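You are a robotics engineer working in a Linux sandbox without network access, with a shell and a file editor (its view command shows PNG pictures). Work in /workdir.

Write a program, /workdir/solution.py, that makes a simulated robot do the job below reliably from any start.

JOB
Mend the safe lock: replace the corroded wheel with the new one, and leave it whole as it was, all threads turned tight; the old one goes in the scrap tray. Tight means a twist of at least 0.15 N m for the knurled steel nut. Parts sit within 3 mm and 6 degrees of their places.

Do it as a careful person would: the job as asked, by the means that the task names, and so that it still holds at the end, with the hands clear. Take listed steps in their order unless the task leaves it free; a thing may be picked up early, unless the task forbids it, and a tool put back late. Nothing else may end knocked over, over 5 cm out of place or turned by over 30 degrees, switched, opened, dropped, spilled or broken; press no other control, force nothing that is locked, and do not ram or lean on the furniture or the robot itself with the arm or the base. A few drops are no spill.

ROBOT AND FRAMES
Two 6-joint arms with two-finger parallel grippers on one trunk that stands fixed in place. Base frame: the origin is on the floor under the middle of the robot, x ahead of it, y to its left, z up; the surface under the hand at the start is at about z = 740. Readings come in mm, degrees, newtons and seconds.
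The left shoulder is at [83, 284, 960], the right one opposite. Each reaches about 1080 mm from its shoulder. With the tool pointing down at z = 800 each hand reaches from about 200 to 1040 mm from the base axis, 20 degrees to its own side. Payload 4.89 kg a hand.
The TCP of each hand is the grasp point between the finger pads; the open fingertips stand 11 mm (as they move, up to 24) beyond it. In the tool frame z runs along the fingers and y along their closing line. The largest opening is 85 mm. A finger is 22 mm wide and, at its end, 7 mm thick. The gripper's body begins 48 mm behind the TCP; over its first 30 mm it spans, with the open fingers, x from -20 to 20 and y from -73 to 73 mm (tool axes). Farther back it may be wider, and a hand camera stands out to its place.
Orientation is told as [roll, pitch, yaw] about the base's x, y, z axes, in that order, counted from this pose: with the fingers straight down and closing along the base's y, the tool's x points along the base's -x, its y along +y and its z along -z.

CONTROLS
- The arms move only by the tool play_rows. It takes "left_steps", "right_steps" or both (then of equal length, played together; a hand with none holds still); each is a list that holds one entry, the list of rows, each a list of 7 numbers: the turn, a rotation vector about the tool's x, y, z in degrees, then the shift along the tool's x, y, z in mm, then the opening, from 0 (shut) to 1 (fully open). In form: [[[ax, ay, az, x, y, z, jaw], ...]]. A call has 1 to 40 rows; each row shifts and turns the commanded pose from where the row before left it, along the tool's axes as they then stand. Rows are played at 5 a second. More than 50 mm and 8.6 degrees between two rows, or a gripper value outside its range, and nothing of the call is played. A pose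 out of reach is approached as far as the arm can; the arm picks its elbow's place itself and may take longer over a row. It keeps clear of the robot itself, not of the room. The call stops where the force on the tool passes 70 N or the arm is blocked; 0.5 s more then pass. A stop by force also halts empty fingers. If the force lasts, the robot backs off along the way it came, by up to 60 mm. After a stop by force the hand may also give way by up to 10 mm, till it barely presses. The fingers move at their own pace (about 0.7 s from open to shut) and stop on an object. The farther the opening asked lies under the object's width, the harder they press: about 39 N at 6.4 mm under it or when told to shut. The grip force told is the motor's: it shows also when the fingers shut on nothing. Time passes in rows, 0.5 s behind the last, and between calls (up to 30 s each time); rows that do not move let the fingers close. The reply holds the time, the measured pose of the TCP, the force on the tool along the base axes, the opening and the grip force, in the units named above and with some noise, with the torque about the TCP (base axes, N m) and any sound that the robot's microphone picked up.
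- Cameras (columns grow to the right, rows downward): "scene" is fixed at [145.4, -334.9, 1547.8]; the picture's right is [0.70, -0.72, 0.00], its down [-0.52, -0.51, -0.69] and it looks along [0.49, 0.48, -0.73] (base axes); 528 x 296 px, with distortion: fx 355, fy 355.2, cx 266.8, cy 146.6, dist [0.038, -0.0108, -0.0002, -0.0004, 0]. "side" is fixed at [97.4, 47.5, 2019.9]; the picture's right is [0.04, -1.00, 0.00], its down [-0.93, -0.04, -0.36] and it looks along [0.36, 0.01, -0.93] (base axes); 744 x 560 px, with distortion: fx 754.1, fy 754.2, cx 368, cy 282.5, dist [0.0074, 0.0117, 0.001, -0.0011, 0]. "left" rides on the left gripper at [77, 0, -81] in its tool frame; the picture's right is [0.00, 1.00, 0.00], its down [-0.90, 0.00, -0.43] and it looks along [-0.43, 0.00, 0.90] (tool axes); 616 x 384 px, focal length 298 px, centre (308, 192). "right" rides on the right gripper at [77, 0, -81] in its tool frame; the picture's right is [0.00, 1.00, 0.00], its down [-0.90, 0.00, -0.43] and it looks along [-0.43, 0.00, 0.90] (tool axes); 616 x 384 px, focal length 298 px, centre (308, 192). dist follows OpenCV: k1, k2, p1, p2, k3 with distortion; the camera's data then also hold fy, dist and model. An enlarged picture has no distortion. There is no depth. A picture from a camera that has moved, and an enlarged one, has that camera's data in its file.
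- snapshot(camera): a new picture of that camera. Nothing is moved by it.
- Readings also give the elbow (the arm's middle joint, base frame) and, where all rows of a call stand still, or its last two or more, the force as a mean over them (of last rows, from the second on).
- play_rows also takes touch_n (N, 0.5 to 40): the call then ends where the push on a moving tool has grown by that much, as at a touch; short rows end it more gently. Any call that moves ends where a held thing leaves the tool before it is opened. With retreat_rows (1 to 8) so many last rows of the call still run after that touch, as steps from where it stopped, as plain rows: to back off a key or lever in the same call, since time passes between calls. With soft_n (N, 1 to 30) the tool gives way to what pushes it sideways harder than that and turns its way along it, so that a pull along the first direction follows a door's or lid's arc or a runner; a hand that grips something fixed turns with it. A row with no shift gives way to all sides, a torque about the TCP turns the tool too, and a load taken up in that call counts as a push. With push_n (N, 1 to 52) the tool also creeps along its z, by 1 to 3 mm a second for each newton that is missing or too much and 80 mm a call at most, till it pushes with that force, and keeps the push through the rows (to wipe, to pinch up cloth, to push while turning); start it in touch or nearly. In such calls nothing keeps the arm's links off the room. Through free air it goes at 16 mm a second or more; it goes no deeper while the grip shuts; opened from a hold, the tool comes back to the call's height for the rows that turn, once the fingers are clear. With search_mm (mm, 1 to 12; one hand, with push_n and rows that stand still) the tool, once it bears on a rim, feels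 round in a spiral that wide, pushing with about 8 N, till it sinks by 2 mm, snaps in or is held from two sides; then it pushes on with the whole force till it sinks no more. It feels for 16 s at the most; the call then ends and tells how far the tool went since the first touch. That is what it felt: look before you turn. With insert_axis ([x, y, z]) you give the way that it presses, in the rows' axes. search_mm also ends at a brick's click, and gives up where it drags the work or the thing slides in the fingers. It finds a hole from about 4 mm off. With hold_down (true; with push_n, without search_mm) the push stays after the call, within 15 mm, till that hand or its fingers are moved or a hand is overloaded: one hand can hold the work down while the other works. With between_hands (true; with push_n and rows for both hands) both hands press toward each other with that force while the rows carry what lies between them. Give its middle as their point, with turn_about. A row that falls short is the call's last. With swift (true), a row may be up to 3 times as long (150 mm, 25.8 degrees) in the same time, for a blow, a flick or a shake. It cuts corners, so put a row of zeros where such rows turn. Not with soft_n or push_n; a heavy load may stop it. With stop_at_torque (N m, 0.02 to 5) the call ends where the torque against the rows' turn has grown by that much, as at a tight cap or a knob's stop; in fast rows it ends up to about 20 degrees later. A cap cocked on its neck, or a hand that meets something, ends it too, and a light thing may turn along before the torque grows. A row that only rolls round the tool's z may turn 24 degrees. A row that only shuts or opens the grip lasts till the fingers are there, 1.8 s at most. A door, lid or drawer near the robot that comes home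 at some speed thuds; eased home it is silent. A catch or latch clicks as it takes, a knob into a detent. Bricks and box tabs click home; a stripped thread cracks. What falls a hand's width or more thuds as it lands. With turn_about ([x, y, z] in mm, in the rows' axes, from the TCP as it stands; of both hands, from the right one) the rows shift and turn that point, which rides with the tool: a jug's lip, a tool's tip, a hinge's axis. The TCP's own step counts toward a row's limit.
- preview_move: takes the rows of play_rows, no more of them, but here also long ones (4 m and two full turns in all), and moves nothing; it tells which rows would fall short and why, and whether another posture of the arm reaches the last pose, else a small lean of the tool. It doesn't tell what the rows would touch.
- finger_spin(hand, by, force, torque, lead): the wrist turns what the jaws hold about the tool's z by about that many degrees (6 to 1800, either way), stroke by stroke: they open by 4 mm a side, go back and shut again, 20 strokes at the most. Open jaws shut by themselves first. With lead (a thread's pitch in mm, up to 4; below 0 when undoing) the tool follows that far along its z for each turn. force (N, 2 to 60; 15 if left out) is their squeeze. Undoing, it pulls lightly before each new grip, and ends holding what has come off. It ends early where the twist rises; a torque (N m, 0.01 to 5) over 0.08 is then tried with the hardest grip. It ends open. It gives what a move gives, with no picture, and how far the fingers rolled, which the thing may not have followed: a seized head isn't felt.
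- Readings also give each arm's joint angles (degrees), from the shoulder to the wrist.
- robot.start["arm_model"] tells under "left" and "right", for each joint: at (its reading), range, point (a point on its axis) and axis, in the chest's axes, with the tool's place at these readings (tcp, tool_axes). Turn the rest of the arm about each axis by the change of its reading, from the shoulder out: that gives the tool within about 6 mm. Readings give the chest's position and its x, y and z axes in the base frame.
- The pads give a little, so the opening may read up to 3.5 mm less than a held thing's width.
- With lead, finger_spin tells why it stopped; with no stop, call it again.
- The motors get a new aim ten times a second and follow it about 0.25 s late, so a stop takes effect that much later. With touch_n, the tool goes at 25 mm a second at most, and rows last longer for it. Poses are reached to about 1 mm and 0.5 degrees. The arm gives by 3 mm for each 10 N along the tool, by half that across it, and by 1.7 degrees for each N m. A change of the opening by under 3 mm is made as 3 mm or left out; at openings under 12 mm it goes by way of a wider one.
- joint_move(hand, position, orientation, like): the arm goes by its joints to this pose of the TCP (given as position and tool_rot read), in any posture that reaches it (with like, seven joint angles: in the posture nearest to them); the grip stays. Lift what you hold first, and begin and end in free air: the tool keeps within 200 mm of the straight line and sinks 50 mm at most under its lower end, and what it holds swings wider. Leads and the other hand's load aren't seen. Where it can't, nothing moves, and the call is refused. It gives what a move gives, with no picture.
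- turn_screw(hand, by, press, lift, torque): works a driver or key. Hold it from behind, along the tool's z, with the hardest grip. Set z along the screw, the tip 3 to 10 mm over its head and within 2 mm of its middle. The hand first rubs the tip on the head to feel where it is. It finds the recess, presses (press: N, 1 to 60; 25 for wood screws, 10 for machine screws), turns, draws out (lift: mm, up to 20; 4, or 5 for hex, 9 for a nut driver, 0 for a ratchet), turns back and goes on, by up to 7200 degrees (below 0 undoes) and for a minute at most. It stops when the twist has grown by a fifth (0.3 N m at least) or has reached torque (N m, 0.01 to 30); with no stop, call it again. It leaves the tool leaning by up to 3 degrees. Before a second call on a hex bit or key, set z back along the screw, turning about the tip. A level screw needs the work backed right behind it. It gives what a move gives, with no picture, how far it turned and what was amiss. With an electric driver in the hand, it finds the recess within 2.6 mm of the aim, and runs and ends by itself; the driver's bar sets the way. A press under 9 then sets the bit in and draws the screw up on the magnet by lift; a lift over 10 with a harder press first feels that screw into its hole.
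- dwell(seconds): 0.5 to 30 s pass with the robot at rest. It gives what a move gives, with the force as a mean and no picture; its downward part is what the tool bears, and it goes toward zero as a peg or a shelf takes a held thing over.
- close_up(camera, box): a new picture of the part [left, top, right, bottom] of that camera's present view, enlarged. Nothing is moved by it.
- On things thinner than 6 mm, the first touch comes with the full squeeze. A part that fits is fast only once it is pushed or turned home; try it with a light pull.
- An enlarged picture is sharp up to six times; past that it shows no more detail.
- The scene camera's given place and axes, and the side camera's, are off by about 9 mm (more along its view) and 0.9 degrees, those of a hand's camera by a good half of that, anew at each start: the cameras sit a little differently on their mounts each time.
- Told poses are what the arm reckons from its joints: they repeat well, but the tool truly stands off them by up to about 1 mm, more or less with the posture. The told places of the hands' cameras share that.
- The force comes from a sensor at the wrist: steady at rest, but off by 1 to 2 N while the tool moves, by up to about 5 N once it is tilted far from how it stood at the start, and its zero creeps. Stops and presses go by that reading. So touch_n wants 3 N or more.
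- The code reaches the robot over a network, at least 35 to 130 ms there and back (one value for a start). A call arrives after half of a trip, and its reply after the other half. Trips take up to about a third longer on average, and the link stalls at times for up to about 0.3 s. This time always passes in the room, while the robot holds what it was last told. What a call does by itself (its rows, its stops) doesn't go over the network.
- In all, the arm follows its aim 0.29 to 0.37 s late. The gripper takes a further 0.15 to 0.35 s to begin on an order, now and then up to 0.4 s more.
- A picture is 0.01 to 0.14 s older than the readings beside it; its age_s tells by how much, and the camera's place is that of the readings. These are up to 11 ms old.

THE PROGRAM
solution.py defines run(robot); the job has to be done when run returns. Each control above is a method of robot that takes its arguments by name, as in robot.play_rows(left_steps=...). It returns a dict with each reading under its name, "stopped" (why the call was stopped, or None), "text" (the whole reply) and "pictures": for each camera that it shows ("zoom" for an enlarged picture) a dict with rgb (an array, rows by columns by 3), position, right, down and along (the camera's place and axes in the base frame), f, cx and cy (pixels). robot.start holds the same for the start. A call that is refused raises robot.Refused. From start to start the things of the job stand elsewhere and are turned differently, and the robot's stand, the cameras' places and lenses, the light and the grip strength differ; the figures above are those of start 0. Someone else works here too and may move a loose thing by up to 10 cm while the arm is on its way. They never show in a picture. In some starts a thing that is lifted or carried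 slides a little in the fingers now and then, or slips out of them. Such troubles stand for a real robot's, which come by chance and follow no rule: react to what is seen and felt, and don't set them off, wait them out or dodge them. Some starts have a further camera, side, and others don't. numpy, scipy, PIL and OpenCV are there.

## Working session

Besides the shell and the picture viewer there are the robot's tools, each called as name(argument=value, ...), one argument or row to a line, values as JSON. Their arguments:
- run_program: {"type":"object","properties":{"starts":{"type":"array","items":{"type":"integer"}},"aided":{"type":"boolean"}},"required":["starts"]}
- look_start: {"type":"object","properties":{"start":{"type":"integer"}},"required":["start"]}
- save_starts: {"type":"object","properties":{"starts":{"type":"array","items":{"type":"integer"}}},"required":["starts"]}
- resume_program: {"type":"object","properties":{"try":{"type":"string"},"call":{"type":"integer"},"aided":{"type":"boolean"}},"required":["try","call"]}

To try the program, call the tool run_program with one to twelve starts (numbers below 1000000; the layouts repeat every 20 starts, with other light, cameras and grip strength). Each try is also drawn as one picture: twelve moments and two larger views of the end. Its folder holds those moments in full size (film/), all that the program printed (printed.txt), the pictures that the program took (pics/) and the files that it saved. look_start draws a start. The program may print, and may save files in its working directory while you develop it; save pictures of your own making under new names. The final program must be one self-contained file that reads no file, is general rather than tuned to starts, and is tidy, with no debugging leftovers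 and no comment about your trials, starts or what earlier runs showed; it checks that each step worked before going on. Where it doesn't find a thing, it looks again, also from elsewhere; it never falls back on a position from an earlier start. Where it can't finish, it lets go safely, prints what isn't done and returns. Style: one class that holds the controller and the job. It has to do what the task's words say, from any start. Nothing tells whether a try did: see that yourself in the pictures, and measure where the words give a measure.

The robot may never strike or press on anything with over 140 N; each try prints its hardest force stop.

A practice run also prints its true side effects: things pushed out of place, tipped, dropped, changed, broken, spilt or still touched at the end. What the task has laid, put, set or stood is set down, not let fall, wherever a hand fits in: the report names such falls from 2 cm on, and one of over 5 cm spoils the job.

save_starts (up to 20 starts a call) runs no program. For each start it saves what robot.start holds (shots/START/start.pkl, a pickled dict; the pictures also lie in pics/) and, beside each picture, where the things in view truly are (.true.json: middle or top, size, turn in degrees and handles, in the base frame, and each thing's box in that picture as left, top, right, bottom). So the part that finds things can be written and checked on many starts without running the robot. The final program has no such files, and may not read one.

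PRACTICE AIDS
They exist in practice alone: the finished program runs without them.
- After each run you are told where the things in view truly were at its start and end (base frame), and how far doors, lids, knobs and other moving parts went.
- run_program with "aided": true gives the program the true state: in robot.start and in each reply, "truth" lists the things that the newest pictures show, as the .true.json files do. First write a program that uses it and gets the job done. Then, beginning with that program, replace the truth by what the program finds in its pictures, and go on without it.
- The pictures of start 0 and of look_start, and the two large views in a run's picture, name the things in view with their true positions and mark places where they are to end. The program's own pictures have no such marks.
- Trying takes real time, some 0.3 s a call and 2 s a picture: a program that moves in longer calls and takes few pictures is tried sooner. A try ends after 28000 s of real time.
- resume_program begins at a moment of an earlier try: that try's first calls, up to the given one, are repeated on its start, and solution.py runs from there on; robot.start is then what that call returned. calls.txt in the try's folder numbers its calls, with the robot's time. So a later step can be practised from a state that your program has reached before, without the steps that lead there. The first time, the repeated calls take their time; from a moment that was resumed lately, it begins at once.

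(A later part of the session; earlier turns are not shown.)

```bash
cd /workdir && cat build.sh && wc -l dev/*.py && cat dev/a_geom.py dev/b_shapes.py
```

```text
cd /workdir/dev
cat a_geom.py > /tmp/s.py; printf '\n' >> /tmp/s.py; cat b_shapes.py >> /tmp/s.py; printf '\n' >> /tmp/s.py; cat c_vis.py d_ctrl.py >> /tmp/s.py
cp /tmp/s.py final.py
cat /tmp/s.py "$@" > ../solution.py
   180 dev/a_geom.py
   181 dev/aided.py
   208 dev/b_shapes.py
   298 dev/c_vis.py
    26 dev/common.py
   781 dev/d_ctrl.py
    78 dev/e_dev.py
    15 dev/ed.py
  1469 dev/final.py
    17 dev/m1.py
     9 dev/mm.py
    28 dev/pshapes.py
    19 dev/t1.py
    10 dev/t10.py
    24 dev/t11.py
    21 dev/t12.py
    22 dev/t13.py
    30 dev/t14.py
    52 dev/t2.py
    16 dev/t3.py
    10 dev/t4.py
    14 dev/t5.py
    25 dev/t6.py
    12 dev/t7.py
    29 dev/t8.py
    10 dev/t9.py
    25 dev/v0.py
    17 dev/x_fault.py
    24 dev/x_torque.py
  3650 total
"""Mend the safe lock: open it, swap the corroded wheel for the new one, close it again.

Lengths are in mm, angles in degrees; a pose is a 4 x 4 matrix. Things are found by
fitting models of their edges to the pictures of the hand cameras.
"""
from itertools import product
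from types import SimpleNamespace

import cv2
import numpy as np
from scipy import ndimage, optimize
from scipy.spatial.transform import Rotation

UP = np.array([0.0, 0.0, 1.0])


# ---------------------------------------------------------------- geometry

def frame(place=(0, 0, 0), yaw=0.0, pitch=0.0, roll=0.0):
    pose = np.eye(4)
    pose[:3, :3] = Rotation.from_euler("xyz", [roll, pitch, yaw], degrees=True).as_matrix()
    pose[:3, 3] = place
    return pose


def twist(step):
    """The pose made of a shift and a rotation vector."""
    pose = np.eye(4)
    pose[:3, :3] = Rotation.from_rotvec(step[3:], degrees=True).as_matrix()
    pose[:3, 3] = step[:3]
    return pose


def step_between(first, second):
    """Shift and rotation vector that lead from one pose to another, in the first's axes."""
    change = np.linalg.inv(first) @ second
    return np.r_[change[:3, 3], Rotation.from_matrix(change[:3, :3]).as_rotvec(degrees=True)]


def between(first, second, pace):
    """Poses on the straight way to the second, at most pace and a row's turn apart."""
    step = step_between(first, second)
    count = 1 + int(max(np.linalg.norm(step[:3]) / pace, np.linalg.norm(step[3:]) / 8.3))
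    return [first @ twist(step * (k + 1) / count) for k in range(count)]


def apply(pose, points):
    return np.asarray(points, float) @ pose[:3, :3].T + pose[:3, 3]


def moved_to(pose, place):
    pose = pose.copy()
    pose[:3, 3] = place
    return pose


def raised(pose, height):
    return moved_to(pose, pose[:3, 3] + height * UP)


def unit(vectors):
    return vectors / np.maximum(np.linalg.norm(vectors, axis=-1, keepdims=True), 1e-9)


def wrapped(angle):
    return (angle + 180.0) % 360.0 - 180.0


def yaw_of(pose):
    """Heading, taken from the y axis, so that it serves for parts and tools alike."""
    return np.degrees(np.arctan2(-pose[0, 1], pose[1, 1]))


def tilt_of(pose):
    return np.degrees(np.arccos(np.clip(pose[2, 2], -1, 1)))


def best_first(scored):
    return [item for _, item in sorted(scored, key=lambda entry: -entry[0])]


# ---------------------------------------------------------------- edge models

def circle(radius, x=0.0, y=0.0, corners=None, span=(0, 360)):
    count = corners or int(12 + 2.5 * radius)
    angles = np.radians(np.linspace(*span, count, endpoint=span != (0, 360)))
    return np.c_[x + radius * np.cos(angles), y + radius * np.sin(angles)]


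def oblong(x0, x1, y0, y1, radius=0.0):
    if not radius:
        return np.array([[x1, y1], [x0, y1], [x0, y0], [x1, y0]], float)
    centres = oblong(x0 + radius, x1 - radius, y0 + radius, y1 - radius)
    return np.vstack([circle(radius, x, y, 4, (90 * k, 90 * k + 90))
                      for k, (x, y) in enumerate(centres)])


def model(points=(), tangents=(), solids=(), rods=()):
    """Edge points with their directions, convex solids that hide them, and round rods."""
    return SimpleNamespace(points=np.reshape(points, (-1, 3)), solids=list(solids),
                           tangents=np.reshape(tangents, (-1, 3)), rods=list(rods))


def joined(*models):
    return model(np.vstack([m.points for m in models]), np.vstack([m.tangents for m in models]),
                 [s for m in models for s in m.solids], [r for m in models for r in m.rods])


def placed(shape, pose):
    back = np.linalg.inv(pose)
    return model(apply(pose, shape.points), shape.tangents @ pose[:3, :3].T,
                 [planes @ back for planes in shape.solids],
                 [(apply(pose, axis), radius) for axis, radius in shape.rods])


def edge(outline, z, spacing=2.6, closed=True):
    """Edge points along a level outline."""
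    corners = np.c_[outline, np.full(len(outline), z)]
    ends = np.roll(corners, -1, axis=0)[:None if closed else -1]
    points, tangents = [], []
    for a, b in zip(corners, ends):
        count = 1 + int(np.linalg.norm(b - a) / spacing)
        points += [a + (b - a) * (k + 0.5) / count for k in range(count)]
        tangents += [unit(b - a)] * count
    return model(points, tangents)


def solid(outline, z0, z1):
    """A convex prism over a counter-clockwise outline, as the planes that bound it."""
    outline = np.array(outline, float)
    along = unit(np.roll(outline, -1, axis=0) - outline)
    out = np.c_[along[:, 1], -along[:, 0]]
    sides = np.c_[out, np.zeros(len(out)), -(out * outline).sum(1)]
    return model(solids=[np.vstack([sides, [0, 0, 1, -z1], [0, 0, -1, z0]])])


def rod(radius, z0, z1, x=0.0, y=0.0, spacing=2.6):
    """An upright cylinder; its two side edges depend on where it is seen from."""
    heights = np.linspace(z0, z1, 4 + int((z1 - z0) / spacing))[1:-1]
    axis = np.array([[x, y, z] for z in heights])
    return joined(solid(circle(radius, x, y, 20), z0, z1), model(rods=[(axis, radius)]))


def inside(points, solids):
    result = np.zeros(len(points), bool)
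    for planes in solids:
        result |= (points @ planes[:, :3].T + planes[:, 3]).max(1) < 0
    return result


def hidden(points, eye, solids):
    """Which points have a solid between them and the eye."""
    result = np.zeros(len(points), bool)
    for planes in solids:
        here = points @ planes[:, :3].T + planes[:, 3] + 0.3
        there = eye @ planes[:, :3].T + planes[:, 3] + 0.3
        crossing = here / (here - there + 1e-12)
        enter = np.where(here > there, crossing, 0).max(1).clip(0)
        leave = np.where(here <= there, crossing, 1).min(1).clip(None, 1)
        result |= enter < leave
    return result


def visible_edges(shape, eye, screens=()):
    """The edge points that the eye sees, and the way across each edge as it sees it."""
    points, tangents = [shape.points], [shape.tangents]
    for axis, radius in shape.rods:
        along = unit(axis[-1] - axis[0])
        toward = eye - axis[0] - along * ((eye - axis[0]) @ along)
        share = radius / max(np.linalg.norm(toward), radius)
        side = np.cross(along, unit(toward)) * np.sqrt(1 - share ** 2)
        for sign in (1, -1):
            points.append(axis + radius * (share * unit(toward) + sign * side))
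            tangents.append(np.tile(along, (len(axis), 1)))
    points = np.vstack(points)
    across = np.cross(unit(points - eye), np.vstack(tangents))
    keep = np.linalg.norm(across, axis=1) > 0.25
    keep &= ~hidden(points, eye, [*shape.solids, *screens])
    return points[keep], unit(across[keep])


# ---------------------------------------------------------------- the things of the job
# Each has its origin in its underside. The lock's bolt points along -y.

STUDS = ((-27, -42), (27, 42))
POST = (0, 14)
PINS = (16, -32)
WHEEL_NOTCH = ((25.8, -2.95), (19.5, -2.95), (19.5, 2.95), (25.8, 2.95))
CAM_NOTCH = ((24.8, -7.8), (19.1, -3.1), (19.1, 2.0), (25.9, 2.0))
KNOB_TOP = 76.0
TRAY_FLOOR = 3.5
LEVEL = (6, 6, 0.15, 0.1, 0.1, 4)
UPRIGHT = (8, 8, 8, 0.5, 0.5, 4)
LOOSE = (6, 6, 6, 10, 10, 10)
PINCHED = (3, 1, 3, 0.7, 8, 8)
TINTS = {(170, 170, 165): "steel", (235, 222, 195): "steel", (200, 158, 65): "brass",
         (255, 235, 155): "brass", (120, 84, 64): "rust", (145, 92, 62): "rust",
         (50, 85, 170): "blue", (210, 60, 52): "red"}
GLARE = 200


def lock_shape():
    pieces = [edge(oblong(-47.6, 47.6, -64.6, 64.6, 5), 11.7),
              edge(oblong(-48, 48, -65, 65, 5), 0.4), solid(oblong(-48, 48, -65, 65, 5), 0, 11.9),
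              rod(5, 15, 51, *POST), edge(circle(3.3, *POST, 20), 55)]
    for outline, top in ((oblong(-33.4, 33.4, -48.4, 48.4), 15), (oblong(-11, 11, -62, -20), 26.3),
                         (oblong(10, 22, -44, -20), 45.6)):
        pieces += [edge(outline, top), solid(outline, 12, top)]
    for stud in STUDS:
        pieces += [rod(4.5, 15, 58, *stud), edge(circle(4.5, *stud, 12), 59.5),
                   rod(3, 59, 68, *stud), edge(circle(2.1, *stud, 16), 71)]
    for y in (PINS[1] - 6, PINS[1] + 6):
        pieces += [rod(2, 46, 54, PINS[0], y, 1.3), edge(circle(1.1, PINS[0], y, 10), 56.8)]
    return joined(*pieces)


def cover_shape():
    wall = oblong(-37.85, 37.85, -52.85, 52.85, 3)
    return joined(edge(wall, 49.6), edge(wall, 0), solid(wall, 0, 49.8), rod(12, 50, 62.7),
                  *[edge(circle(radius), z) for radius, z in ((12, 50), (12, 62.7), (11, 64))],
                  *[edge(circle(3.7, *stud), 50) for stud in STUDS],
                  *[rod(3, 0, 49, *corner) for corner in oblong(-34.85, 34.85, -49.85, 49.85)])


def nut_shape():
    rings = ((10.52, 13), (3.8, 13), (10.88, 4), (6.3, 0), (3.6, 0))
    return joined(*[edge(circle(radius), z) for radius, z in rings], rod(6.3, 0, 3.5),
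                  rod(11, 4, 12.4, spacing=1.3), solid(circle(10.4, corners=12), 12, 13))


def notch_shape(corners):
    return joined(*[edge(np.array(corners), z, 1.1, False) for z in (0.15, 3.35)],
                  solid(circle(26, corners=24), 0, 3.5))


def wheel_shape(notch):
    last, first = (np.degrees(np.arctan2(y, x)) for x, y in (notch[0], notch[-1]))
    rim = circle(25.95, span=(first, 360 + last))
    rings = ((12.93, 8.8), (13, 3.5), (5.45, 8.9), (5.45, 0.1))
    return joined(*[edge(rim, z, closed=False) for z in (0.2, 3.3)], notch_shape(notch),
                  *[edge(circle(radius), z) for radius, z in rings], rod(13, 3.5, 9))


def arm_shape():
    outline = np.array([[4.5, -13], [6.1, -11.4], [6.1, 38.8], [5.1, 39.8], [-0.45, 39.8],
                        [-1.45, 38.8], [-1.45, 33.1], [-6.9, 30.8], [-6.9, 25.8], [-1.45, 22.7],
                        [-1.45, 12.8], [-4.3, 12.8], [-5.9, 11.2], [-5.9, -11.4], [-4.3, -13]])
    outline -= [0.1, 0]
    corners = [(5.5, -12.5), (5.7, 39.5), (-1.3, 39.5), (-7, 30.8), (-7, 25.8), (-5.5, 12.3),
               (-5.5, -12.5)]
    uprights = [(x, y, z) for x, y in corners for z in np.linspace(1, 7, 5)]
    return joined(edge(outline, 7.7, 1.6), edge(outline, 0.25, 1.6),
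                  model(uprights, [UP] * len(uprights)),
                  *[edge(circle(2.35, 0, y), z) for y in (-6, 6) for z in (0.2, 7.8)],
                  solid(oblong(-6, 6, -13, 12.8, 2), 0, 7.9), solid(outline[6:10], 0, 7.9),
                  solid(oblong(-1.55, 6, 10, 39.8), 0, 7.9))


def tray_shape():
    outside = oblong(-59.8, 59.8, -49.9, 49.9, 10)
    walls = ((57, 60, -44, 44), (-60, -57, -44, 44), (-54, 54, 47, 50), (-54, 54, -50, -47))
    return joined(edge(outside, 23.3), edge(oblong(-57, 57, -47, 47, 8), 23.7, 5),
                  edge(outside, 1.5, 5), solid(outside, 0, TRAY_FLOOR),
                  *[solid(oblong(*wall), 0, 23.3) for wall in walls])


def finger_length(opening):
    """How far the fingertips stand beyond the TCP."""
    return np.interp(opening, [0, 24.5, 40.3, 56.5, 70.6, 85], [24.2, 24.2, 22.7, 19.9, 16.2, 11])


def gripper_shape(opening):
    """The hand, with z from the TCP toward the wrist and the camera on the -x side."""
    tip, gap = -finger_length(opening), opening / 2
    finger = joined(solid(oblong(-12, 12, gap - 0.3, gap + 8.5), tip - 1, tip + 38),
                    solid(oblong(-9, 9, gap + 7, gap + 17), tip + 7, tip + 45),
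                    solid(oblong(-15, 15, gap + 1, gap + 26), tip + 36, 60))
    return joined(finger, placed(finger, frame(yaw=180)), solid(oblong(-21, 21, -73, 73), 40, 80))


def hand_shape(opening):
    return joined(gripper_shape(opening), solid(oblong(-102, -55, -24, 24), 68, 115),
                  solid(circle(42, corners=8), 75, 170), solid(circle(62, corners=8), 170, 305))


def new_thing(name, shape, heights, slack, period=360, tint=None, patch=None, notch=None,
              seat=None, **more):
    """A thing to be found; it counts as seen where its likeness is over sure.

    It is sought at these heights over the table, and with this slack. Period is the turn
    after which it looks the same; patch holds points that show its tint.
    """
    middle = (shape.points.min(0) + shape.points.max(0)) / 2
    radius = np.linalg.norm((shape.points - middle)[:, :2], axis=1).max()
    return SimpleNamespace(name=name, shape=shape, heights=heights, slack=slack, period=period,
                           tint=tint, patch=patch, notch=notch, seat=seat, middle=middle,
                           radius=radius, pose=None, seated=False,
                           sure=0.4 if seat is None else 0.5, **more)


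def new_tray():
    return new_thing("scrap tray", tray_shape(), (0,), LEVEL, period=180, tint="red",
                     patch=edge(oblong(-48, 48, -38, 38), 15).points)


def new_part(name, shape, seat, grip, width, rise, pinch, threaded=False, lengthwise=False, **more):
    """A part of the lock.

    It comes free when lifted from its seat by rise. The hand takes it from the top at the
    pose grip, where it is width wide. To be turned over it is taken at pinch, a point and
    the width there: across a diameter, or else lengthwise.
    """
    return new_thing(name, shape, (0, 17, 40, 62), LOOSE, seat=frame(seat), grip=grip,
                     width=width, rise=rise, pinch=pinch, threaded=threaded,
                     lengthwise=lengthwise, approaches=0, **more)


def new_nut(stud):
    return new_part("nut", nut_shape(), [*stud, 62], frame([0, 0, 26.5]), 22, 10,
                    ([0, 0, 8.5], 22), period=0, threaded=True)


def new_cover():
    return new_part("cover", cover_shape(), [0, 0, 12], frame([0, 0, 76]), 24, 60,
                    ([0, 0, 63], 24), period=180)


def new_arm():
    return new_part("drop arm", arm_shape(), [*PINS, 45.6], frame([0, 0, 25.7], -90), 12, 12,
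                    ([2, 13.4, 4], 53), lengthwise=True, tint="blue",
                    patch=edge(oblong(1, 3, 10, 36), 4).points)


def new_wheel(name, level, tint="brass", notch=WHEEL_NOTCH):
    return new_part(name, wheel_shape(notch), [*POST, 15 + 9 * level], frame([0, 0, 28.2]), 26,
                    41 - 9 * level, ([0, 0, 1.75], 52), tint=tint, notch=notch_shape(notch),
                    patch=edge(circle(22), 1.75).points)


# ---------------------------------------------------------------- ways to hold a part

def new_hold(purpose, pose, width):
    return SimpleNamespace(purpose=purpose, pose=pose, width=width)


def fitting_holds(part, pose):
    """Holds from the part's top, in which it can be put into the lock."""
    spins = (0, 180) if part.lengthwise else (0, 20, -20, 180, 45, -45, 135, -135, 90, -90)
    return [new_hold("fit", pose @ frame(yaw=spin) @ part.grip, part.width) for spin in spins]


def turning_holds(part, pose):
    """Holds in which tipping the hand turns a fallen part toward upright."""
    point, width = part.pinch
    if part.lengthwise:
        lines = [pose[:3, 1]]
    elif tilt_of(pose) > 168:
        lines = [frame(yaw=yaw)[:3, 1] for yaw in (0, 45, -45, 90)]
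    else:
        lines = [unit(np.cross(UP, pose[:3, 2]))]
    length = finger_length(width)
    ground = max(apply(pose, part.shape.points)[:, 2].min(), 0) + 1.2
    holds = []
    for (lean, shift), (x, y, z) in product(((-33, 5), (0, 0)), (*lines, *np.negative(lines))):
        if abs(z) < 0.4 and np.cross([x, y, z], UP) @ pose[:3, 2] < 0.25:
            grasp = (frame(apply(pose, point), np.degrees(np.arctan2(-x, y)),
                           roll=np.degrees(np.arcsin(z)))
                     @ frame(pitch=lean) @ frame([shift, 0, length - 5]))
            tips = apply(grasp, [[side, 0, -length] for side in (-11, 11)])
            holds.append(new_hold("turn", raised(grasp, max(ground - tips[:, 2].min(), 0)), width))
    return holds


def freeing_holds(part, pose):
    """Any holds from straight above, good for getting a part out of a tight place."""
    points = apply(pose, part.shape.points)
    holds = []
    for shift, yaw in product((0, 7, -7, 16, -16), range(0, 360, 20)):
        over = frame(apply(pose, part.middle) * [1, 1, 0], yaw) @ frame([shift, 0, 0])
        x, y, z = apply(np.linalg.inv(over), points).T
        y, z = y[np.abs(x) < 11], z[np.abs(x) < 11]
        if abs(shift) < 0.7 * part.radius and np.abs(x).min() < 5:
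            tips = max(z.min() + 1.2, z.max() - 14, 1.2)
            y = y[z >= min(tips, z.max())]
            grasp = over @ frame([0, (y.min() + y.max()) / 2, tips + finger_length(np.ptp(y))])
            if np.ptp(y) < WIDE_OPEN - 9:
                holds.append((-np.ptp(y) - abs(shift), new_hold("free", grasp, np.ptp(y))))
    return best_first(holds)
```

```bash
cd /workdir && cat dev/c_vis.py
```

```text
# ---------------------------------------------------------------- pictures

def make_view(picture, mount, table, screens=()):
    """A picture, its camera's pose corrected for the mount, and the solids that block it."""
    told = np.eye(4)
    axes = np.column_stack([picture[key] for key in ("right", "down", "along")])
    told[:3, :3] = Rotation.from_matrix(axes).as_matrix()
    told[:3, 3] = picture["position"] - table * UP
    rgb = np.asarray(picture["rgb"], np.float32)
    return SimpleNamespace(rgb=rgb, told=told, pose=told @ mount, focal=picture["f"],
                           centre=np.array([picture["cx"], picture["cy"]]) - 0.5,
                           screens=list(screens), slopes={})


def project(view, points):
    local = (points - view.pose[:3, 3]) @ view.pose[:3, :3]
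    return view.focal * local[..., :2] / np.maximum(local[..., 2:], 1.0) + view.centre


def in_picture(view, points, border=2):
    pixels = project(view, points)
    size = np.array(view.rgb.shape[1::-1])
    return ((pixels >= border) & (pixels <= size - 1 - border)).all(-1)


def box_around(view, points, margin=14.0):
    """The part of the picture, of its own proportions, that holds these points."""
    size = np.array(view.rgb.shape[1::-1])
    pixels = project(view, points)
    margin *= view.focal / np.linalg.norm(points.mean(0) - view.pose[:3, 3])
    span = size * np.clip(((np.ptp(pixels, axis=0) + 2 * margin) / size).max(), 1 / 6, 0.98)
    corner = np.clip((pixels.min(0) + pixels.max(0) - span) / 2, 0, size - span)
    return [int(value) for value in (*corner, *(corner + span))]


def sample(image, pixels):
    pixels = pixels.astype(np.float32)
    return cv2.remap(image, pixels[..., 0], pixels[..., 1], cv2.INTER_LINEAR,
                     borderMode=cv2.BORDER_REPLICATE)


def gradients(rgb, blur):
    """Colour gradients along columns and rows, and the size of those that are mere grain."""
    image = cv2.GaussianBlur(np.log(rgb + 40), (0, 0), blur)
    gx, gy = (cv2.Sobel(image, cv2.CV_32F, *way, scale=blur / 8) for way in ((1, 0), (0, 1)))
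    size = np.sqrt((gx ** 2 + gy ** 2).sum(-1))[::3, ::3]
    return gx, gy, 2 * np.median(size) + 0.006


def edge_offsets(view, shape, reach):
    """For each visible model edge point: how far off the picture's edge is, and how clear."""
    eye = view.pose[:3, 3]
    points, across = visible_edges(shape, eye, view.screens)
    keep = in_picture(view, points)
    points, across = points[keep], across[keep]
    if len(points) == 0:
        return points, across, np.zeros(0), np.zeros(0)
    pixel = np.median((points - eye) @ view.pose[:3, 2]) / view.focal
    reach = max(reach, 1.1 * pixel)
    blur = 1.0 if reach < 5 * pixel else 2.0
    if blur not in view.slopes:
        view.slopes[blur] = gradients(view.rgb, blur)
    gx, gy, grain = view.slopes[blur]
    count = int(np.clip(2.5 * reach / (0.6 * blur * pixel), 4, 40))
    offsets = np.linspace(-2.5 * reach, 2.5 * reach, 2 * count + 1)
    pixels = project(view, points[:, None] + offsets[:, None] * across[:, None])
    nx, ny = unit(pixels[:, -1] - pixels[:, 0]).T[:, :, None, None]
    gx, gy = sample(gx, pixels), sample(gy, pixels)
    slope = np.sqrt(((gx * nx + gy * ny) ** 2).sum(-1))
    askew = ((gx * ny - gy * nx) ** 2).sum(-1)[:, 1:-1]
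    before, peak, after = slope[:, :-2], slope[:, 1:-1], slope[:, 2:]
    fraction = 0.5 * (after - before) / np.maximum(2 * peak - before - after, 1e-9)
    where = offsets[1:-1] + np.clip(fraction, -0.5, 0.5) * (offsets[1] - offsets[0])
    clear = ((peak >= before) & (peak > after)) * peak ** 2 / (peak ** 2 + 6 * askew + grain ** 2)
    clear = clear * np.exp(-0.5 * (where / reach) ** 2)
    vote = clear ** 2 * np.sqrt(peak)
    return points, across, (vote * where).sum(1) / (vote.sum(1) + 1e-12), clear.max(1)


def leverage(points, across, pose):
    """How far each edge point moves across its edge for a small step in the pose's axes."""
    arms = np.radians(np.cross(points - pose[:3, 3], across))
    return np.c_[across @ pose[:3, :3], arms @ pose[:3, :3]]


def likeness(view, shape, pose, least=0.25, reach=0.35):
    """How well the picture confirms the model's visible edges, those of every direction.

    At least the share least of the model's edges should be visible.
    """
    _, across, _, clear = edge_offsets(view, placed(shape, pose), reach)
    overall = clear.sum() / max(len(clear), least * len(shape.points))
    weights = (unit(across @ view.pose[:3, :2]) @ circle(1, corners=12).T) ** 4
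    return min(overall, ((clear @ weights + 2 * overall) / (weights.sum(0) + 2)).min() + 0.17)


def evidence(view, shape, pose):
    """How many of the picture's edges the model explains, less those that it claims in vain."""
    return (edge_offsets(view, placed(shape, pose), 0.35)[3] - 0.45).sum()


def fit(views, shape, pose, slack, axes=None, doubt=2.0):
    """Refine a pose. Slack tells how freely it may shift along and turn about the axes."""
    axes = np.eye(4) if axes is None else axes
    slack = np.array(slack, float)
    total = np.zeros(6)
    middle = shape.points.mean(0)
    for reach in np.geomspace(doubt, 0.22, 6 + int(2 * doubt)):
        here = placed(shape, pose)
        found = [edge_offsets(view, here, reach) for view in views]
        points, across, offset, clear = (np.concatenate(column) for column in zip(*found))
        pivot = moved_to(axes, apply(pose, middle))
        rows = leverage(points, across, pivot) * slack
        weighted = rows.T * clear / (2 * reach) ** 2
        step = np.linalg.solve(weighted @ rows + np.eye(6), weighted @ offset - total)
        total += step
        pose = pivot @ twist(step * slack) @ np.linalg.inv(pivot) @ pose
    return pose


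def fit_mount(views, shape, poses):
    """The camera's mount error and the level pose of a thing that it saw from several sides."""
    marks = []
    for view, pose in zip(views, poses):
        points, across, offset, clear = edge_offsets(view, placed(shape, pose), 0.3)
        back = np.linalg.inv(view.pose)
        marks.append((apply(np.linalg.inv(pose), points), across @ back[:3, :3].T,
                      apply(back, points + offset[:, None] * across), clear))
    start = np.r_[np.zeros(6), poses[0][:3, 3], yaw_of(poses[0])]

    def misfit(x):
        pose = frame(x[6:9], x[9])
        result = [x[:6] / [8, 8, 8, 1, 1, 1]]
        for view, (points, across, seen, clear) in zip(views, marks):
            local = apply(np.linalg.inv(view.told @ twist(x[:6])) @ pose, points)
            result.append(((local - seen) * across).sum(1) * clear)
        return np.concatenate(result)

    best = optimize.least_squares(misfit, start).x
    return twist(best[:6]), frame(best[6:9], best[9])


def top_view(view, centre, half, height, cell):
    """The picture laid onto a level plane: its colours, where they are valid, and the places."""
    ticks = np.arange(-int(half / cell), int(half / cell) + 1) * cell
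    x, y = np.meshgrid(centre[0] + ticks, centre[1] + ticks)
    places = np.dstack([x, y, np.full_like(x, height)])
    pixels = cell * view.focal / np.linalg.norm(np.r_[centre[:2], height] - view.pose[:3, 3])
    colours = sample(cv2.GaussianBlur(view.rgb, (0, 0), 0.1 + 0.35 * pixels),
                     project(view, places))
    sparse = places[::4, ::4]
    covered = hidden(sparse.reshape(-1, 3), view.pose[:3, 3], view.screens)
    covered = np.kron(covered.reshape(sparse.shape[:2]), np.ones((4, 4), bool))
    return colours, in_picture(view, places) & ~covered[:len(x), :len(x)], places


def candidates(view, shape, guesses, radius, cell, known=None):
    """Slide the model sideways from each guess, past known edges; the best poses come first."""
    eye = view.pose[:3, 3]
    centre = np.mean([apply(guess, shape.points.mean(0)) for guess in guesses], axis=0)

    def outline(model):
        points, across = visible_edges(model, eye)
        rays = points - eye
        flat = eye[:2] + rays[:, :2] * (centre[2] - eye[2]) / rays[:, 2:] - centre[:2]
        return np.round(flat / cell).astype(int), unit(across[:, :2])

    outlines = [outline(placed(shape, guess)) for guess in guesses]
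    play = int(radius / cell) + 1
    extent = min(max(np.abs(cells).max() for cells, _ in outlines), int(130 / cell))
    colours, valid, _ = top_view(view, centre, (extent + play + 0.5) * cell, centre[2], cell)
    if known:
        cells = outline(known)[0]
        column, row = (cells[np.abs(cells).max(1) <= extent + play] + extent + play).T
        valid[row, column] = False
        valid = ndimage.minimum_filter(valid, 3)
    gx, gy, grain = gradients(colours, 0.7)
    xx, yy, xy = (gx * gx).sum(-1), (gy * gy).sum(-1), (gx * gy).sum(-1)
    scale = valid / (xx + yy + (grain + 0.004) ** 2)
    field = np.dstack([(xx - yy) * scale, 2 * xy * scale]).astype(np.float32)
    found = []
    for guess, (cells, normals) in zip(guesses, outlines):
        keep = (np.abs(cells) <= extent).all(1)
        (column, row), (nx, ny) = (cells[keep] + extent).T, normals[keep].T
        stencil = np.zeros((2 * extent + 1, 2 * extent + 1, 2), np.float32)
        np.add.at(stencil, (row, column), np.c_[nx * nx - ny * ny, 2 * nx * ny])
        match = cv2.matchTemplate(field, stencil, cv2.TM_CCORR) / len(cells)
        _, best, _, spot = cv2.minMaxLoc(match)
        found.append((best, frame([*((np.array(spot) - play) * cell), 0]) @ guess))
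    return best_first(found)


def tint_of(view, patch, pose):
    """The name of the colour that the picture shows at these points of a thing."""
    points = apply(pose, patch)
    points = points[in_picture(view, points) & ~hidden(points, view.pose[:3, 3], view.screens)]
    if len(points) == 0:
        return None
    colour = np.median(sample(view.rgb, project(view, points)[None])[0], axis=0)
    if colour[1] > GLARE:
        return "glare"
    return TINTS[max(TINTS, key=lambda tint: unit(np.array(tint)) @ colour)]


def turned_to_notch(view, notch, pose):
    """Spin a wheel's pose till its notch meets the picture's, if that shows clearly."""
    spins = np.arange(-180, 180, 3)
    scores = [likeness(view, notch, pose @ frame(yaw=spin), 0.5, 0.6) for spin in spins]
    scores += 0.15 * (np.abs(spins) < 10)
    return pose @ frame(yaw=spins[scores.argmax()] if scores.max() > 0.55 else 0)


def has_room(thing, pose, known):
    """Whether a thing can lie so, rather than being a known thing seen once more."""
    body = apply(pose, thing.middle + 0.8 * (thing.shape.points - thing.middle))
    return inside(body, known.solids).mean() < 0.35


def recognise(view, thing, guesses, radius, slack, axes=None, known=None, least=0.25):
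    """The thing's likeness and pose, within the radius of one of the guessed poses.

    Where it is sought among known things, it must show its tint and not lie inside them.
    """
    cell = np.clip(thing.radius / 22, 0.9, 2)
    poses = candidates(view, thing.shape, guesses, radius, cell, known)[:3 + len(guesses) // 100]
    poses = [fit([view], thing.shape, pose, slack, axes, 1.5 + thing.radius / 30) for pose in poses]
    if known:
        poses = [pose for pose in poses if has_room(thing, pose, known)]
    if known and thing.tint:
        poses = [pose for pose in poses
                 if tint_of(view, thing.patch, pose) in (thing.tint, "glare")]
    if not poses:
        return 0.0, None
    pose = max(poses, key=lambda pose: likeness(view, thing.shape, pose, least))
    if thing.notch:
        pose = fit([view], thing.shape, turned_to_notch(view, thing.notch, pose), slack, axes, 0.7)
    return likeness(view, thing.shape, pose, least), pose


def clutter(view, centre):
    """Places on the table, which of them the picture shows bare, and which taken."""
    colours, valid, places = top_view(view, centre, 420, 0, 3.0)
    gx, gy, _ = gradients(colours, 0.7)
    hues = unit(cv2.GaussianBlur(colours, (0, 0), 1))
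    strange = np.linalg.norm(hues - np.median(hues[valid], axis=0), axis=-1) > 0.08
    taken = strange | ((gx ** 2 + gy ** 2).sum(-1) > 0.06 ** 2)
    return places, valid & ~taken, ndimage.binary_erosion(valid, iterations=6) & taken


def spins_of(thing, step):
    return range(0, thing.period, step) if thing.period and not thing.notch else [0]


def hiding_places(thing, view, centre, near, known):
    """Spots worth a closer look: the best match, the place near, then what lies around it."""
    guesses = [frame(centre + height * UP, spin)
               for spin in spins_of(thing, 6) for height in (0, 17)]
    eye = view.pose[:3, 3]
    best = apply(candidates(view, thing.shape, guesses, 330, 2.0, known)[0], thing.middle)
    spots = [eye + (best - eye) * eye[2] / (eye[2] - best[2]), near]
    places, _, taken = clutter(view, centre)
    labels = ndimage.label(ndimage.binary_dilation(taken))[0][taken]
    area = 9 * np.bincount(labels)[labels]
    places = places[taken]
    odd_size = (area < thing.radius ** 2) | (area > 5 * (thing.radius + 10) ** 2)
    places = places[np.argsort(np.linalg.norm(places - near, axis=1) + 200 * odd_size)]
    while len(places) and len(spots) < 12:
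        spots.append(places[np.abs(places - places[0]).max(1) < 40].mean(0))
        places = places[np.abs(places - spots[-1]).max(1) > 42]
    return spots


def ways_to_lie(thing, tumbled):
    """Groups of turns in which a thing may lie: upright, overturned, on its side, or leaning."""
    upright = [frame(yaw=spin) for spin in spins_of(thing, 6)]
    if thing.seat is None:
        return [upright]
    groups = [upright, [turn @ frame(pitch=180) for turn in upright]]
    if not thing.notch:
        groups.append([frame(yaw=yaw, pitch=pitch) for yaw in range(0, 360, 10)
                       for pitch in ((-90, 90) if thing.period else (90,))])
    if tumbled or thing.notch:
        groups += [[frame(yaw=yaw, pitch=tilt) @ frame(yaw=spin - yaw) for tilt in tilts
                    for spin in spins_of(thing, 15) for yaw in range(0, 360, 45)]
                   for tilts in ((20, 45), (135, 160))]
    return groups


def along_sight(thing, turns, spot, eye):
    """Poses of a thing, turned in these ways, on the line of sight to a spot of the table."""
    poses = []
    for turn in turns:
        turn = turn @ frame(-thing.middle)
        lowest = apply(turn, thing.shape.points)[:, 2].min()
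        poses += [frame(spot + (eye - spot) * (height - lowest) / eye[2]) @ turn
                  for height in thing.heights]
    return poses
```

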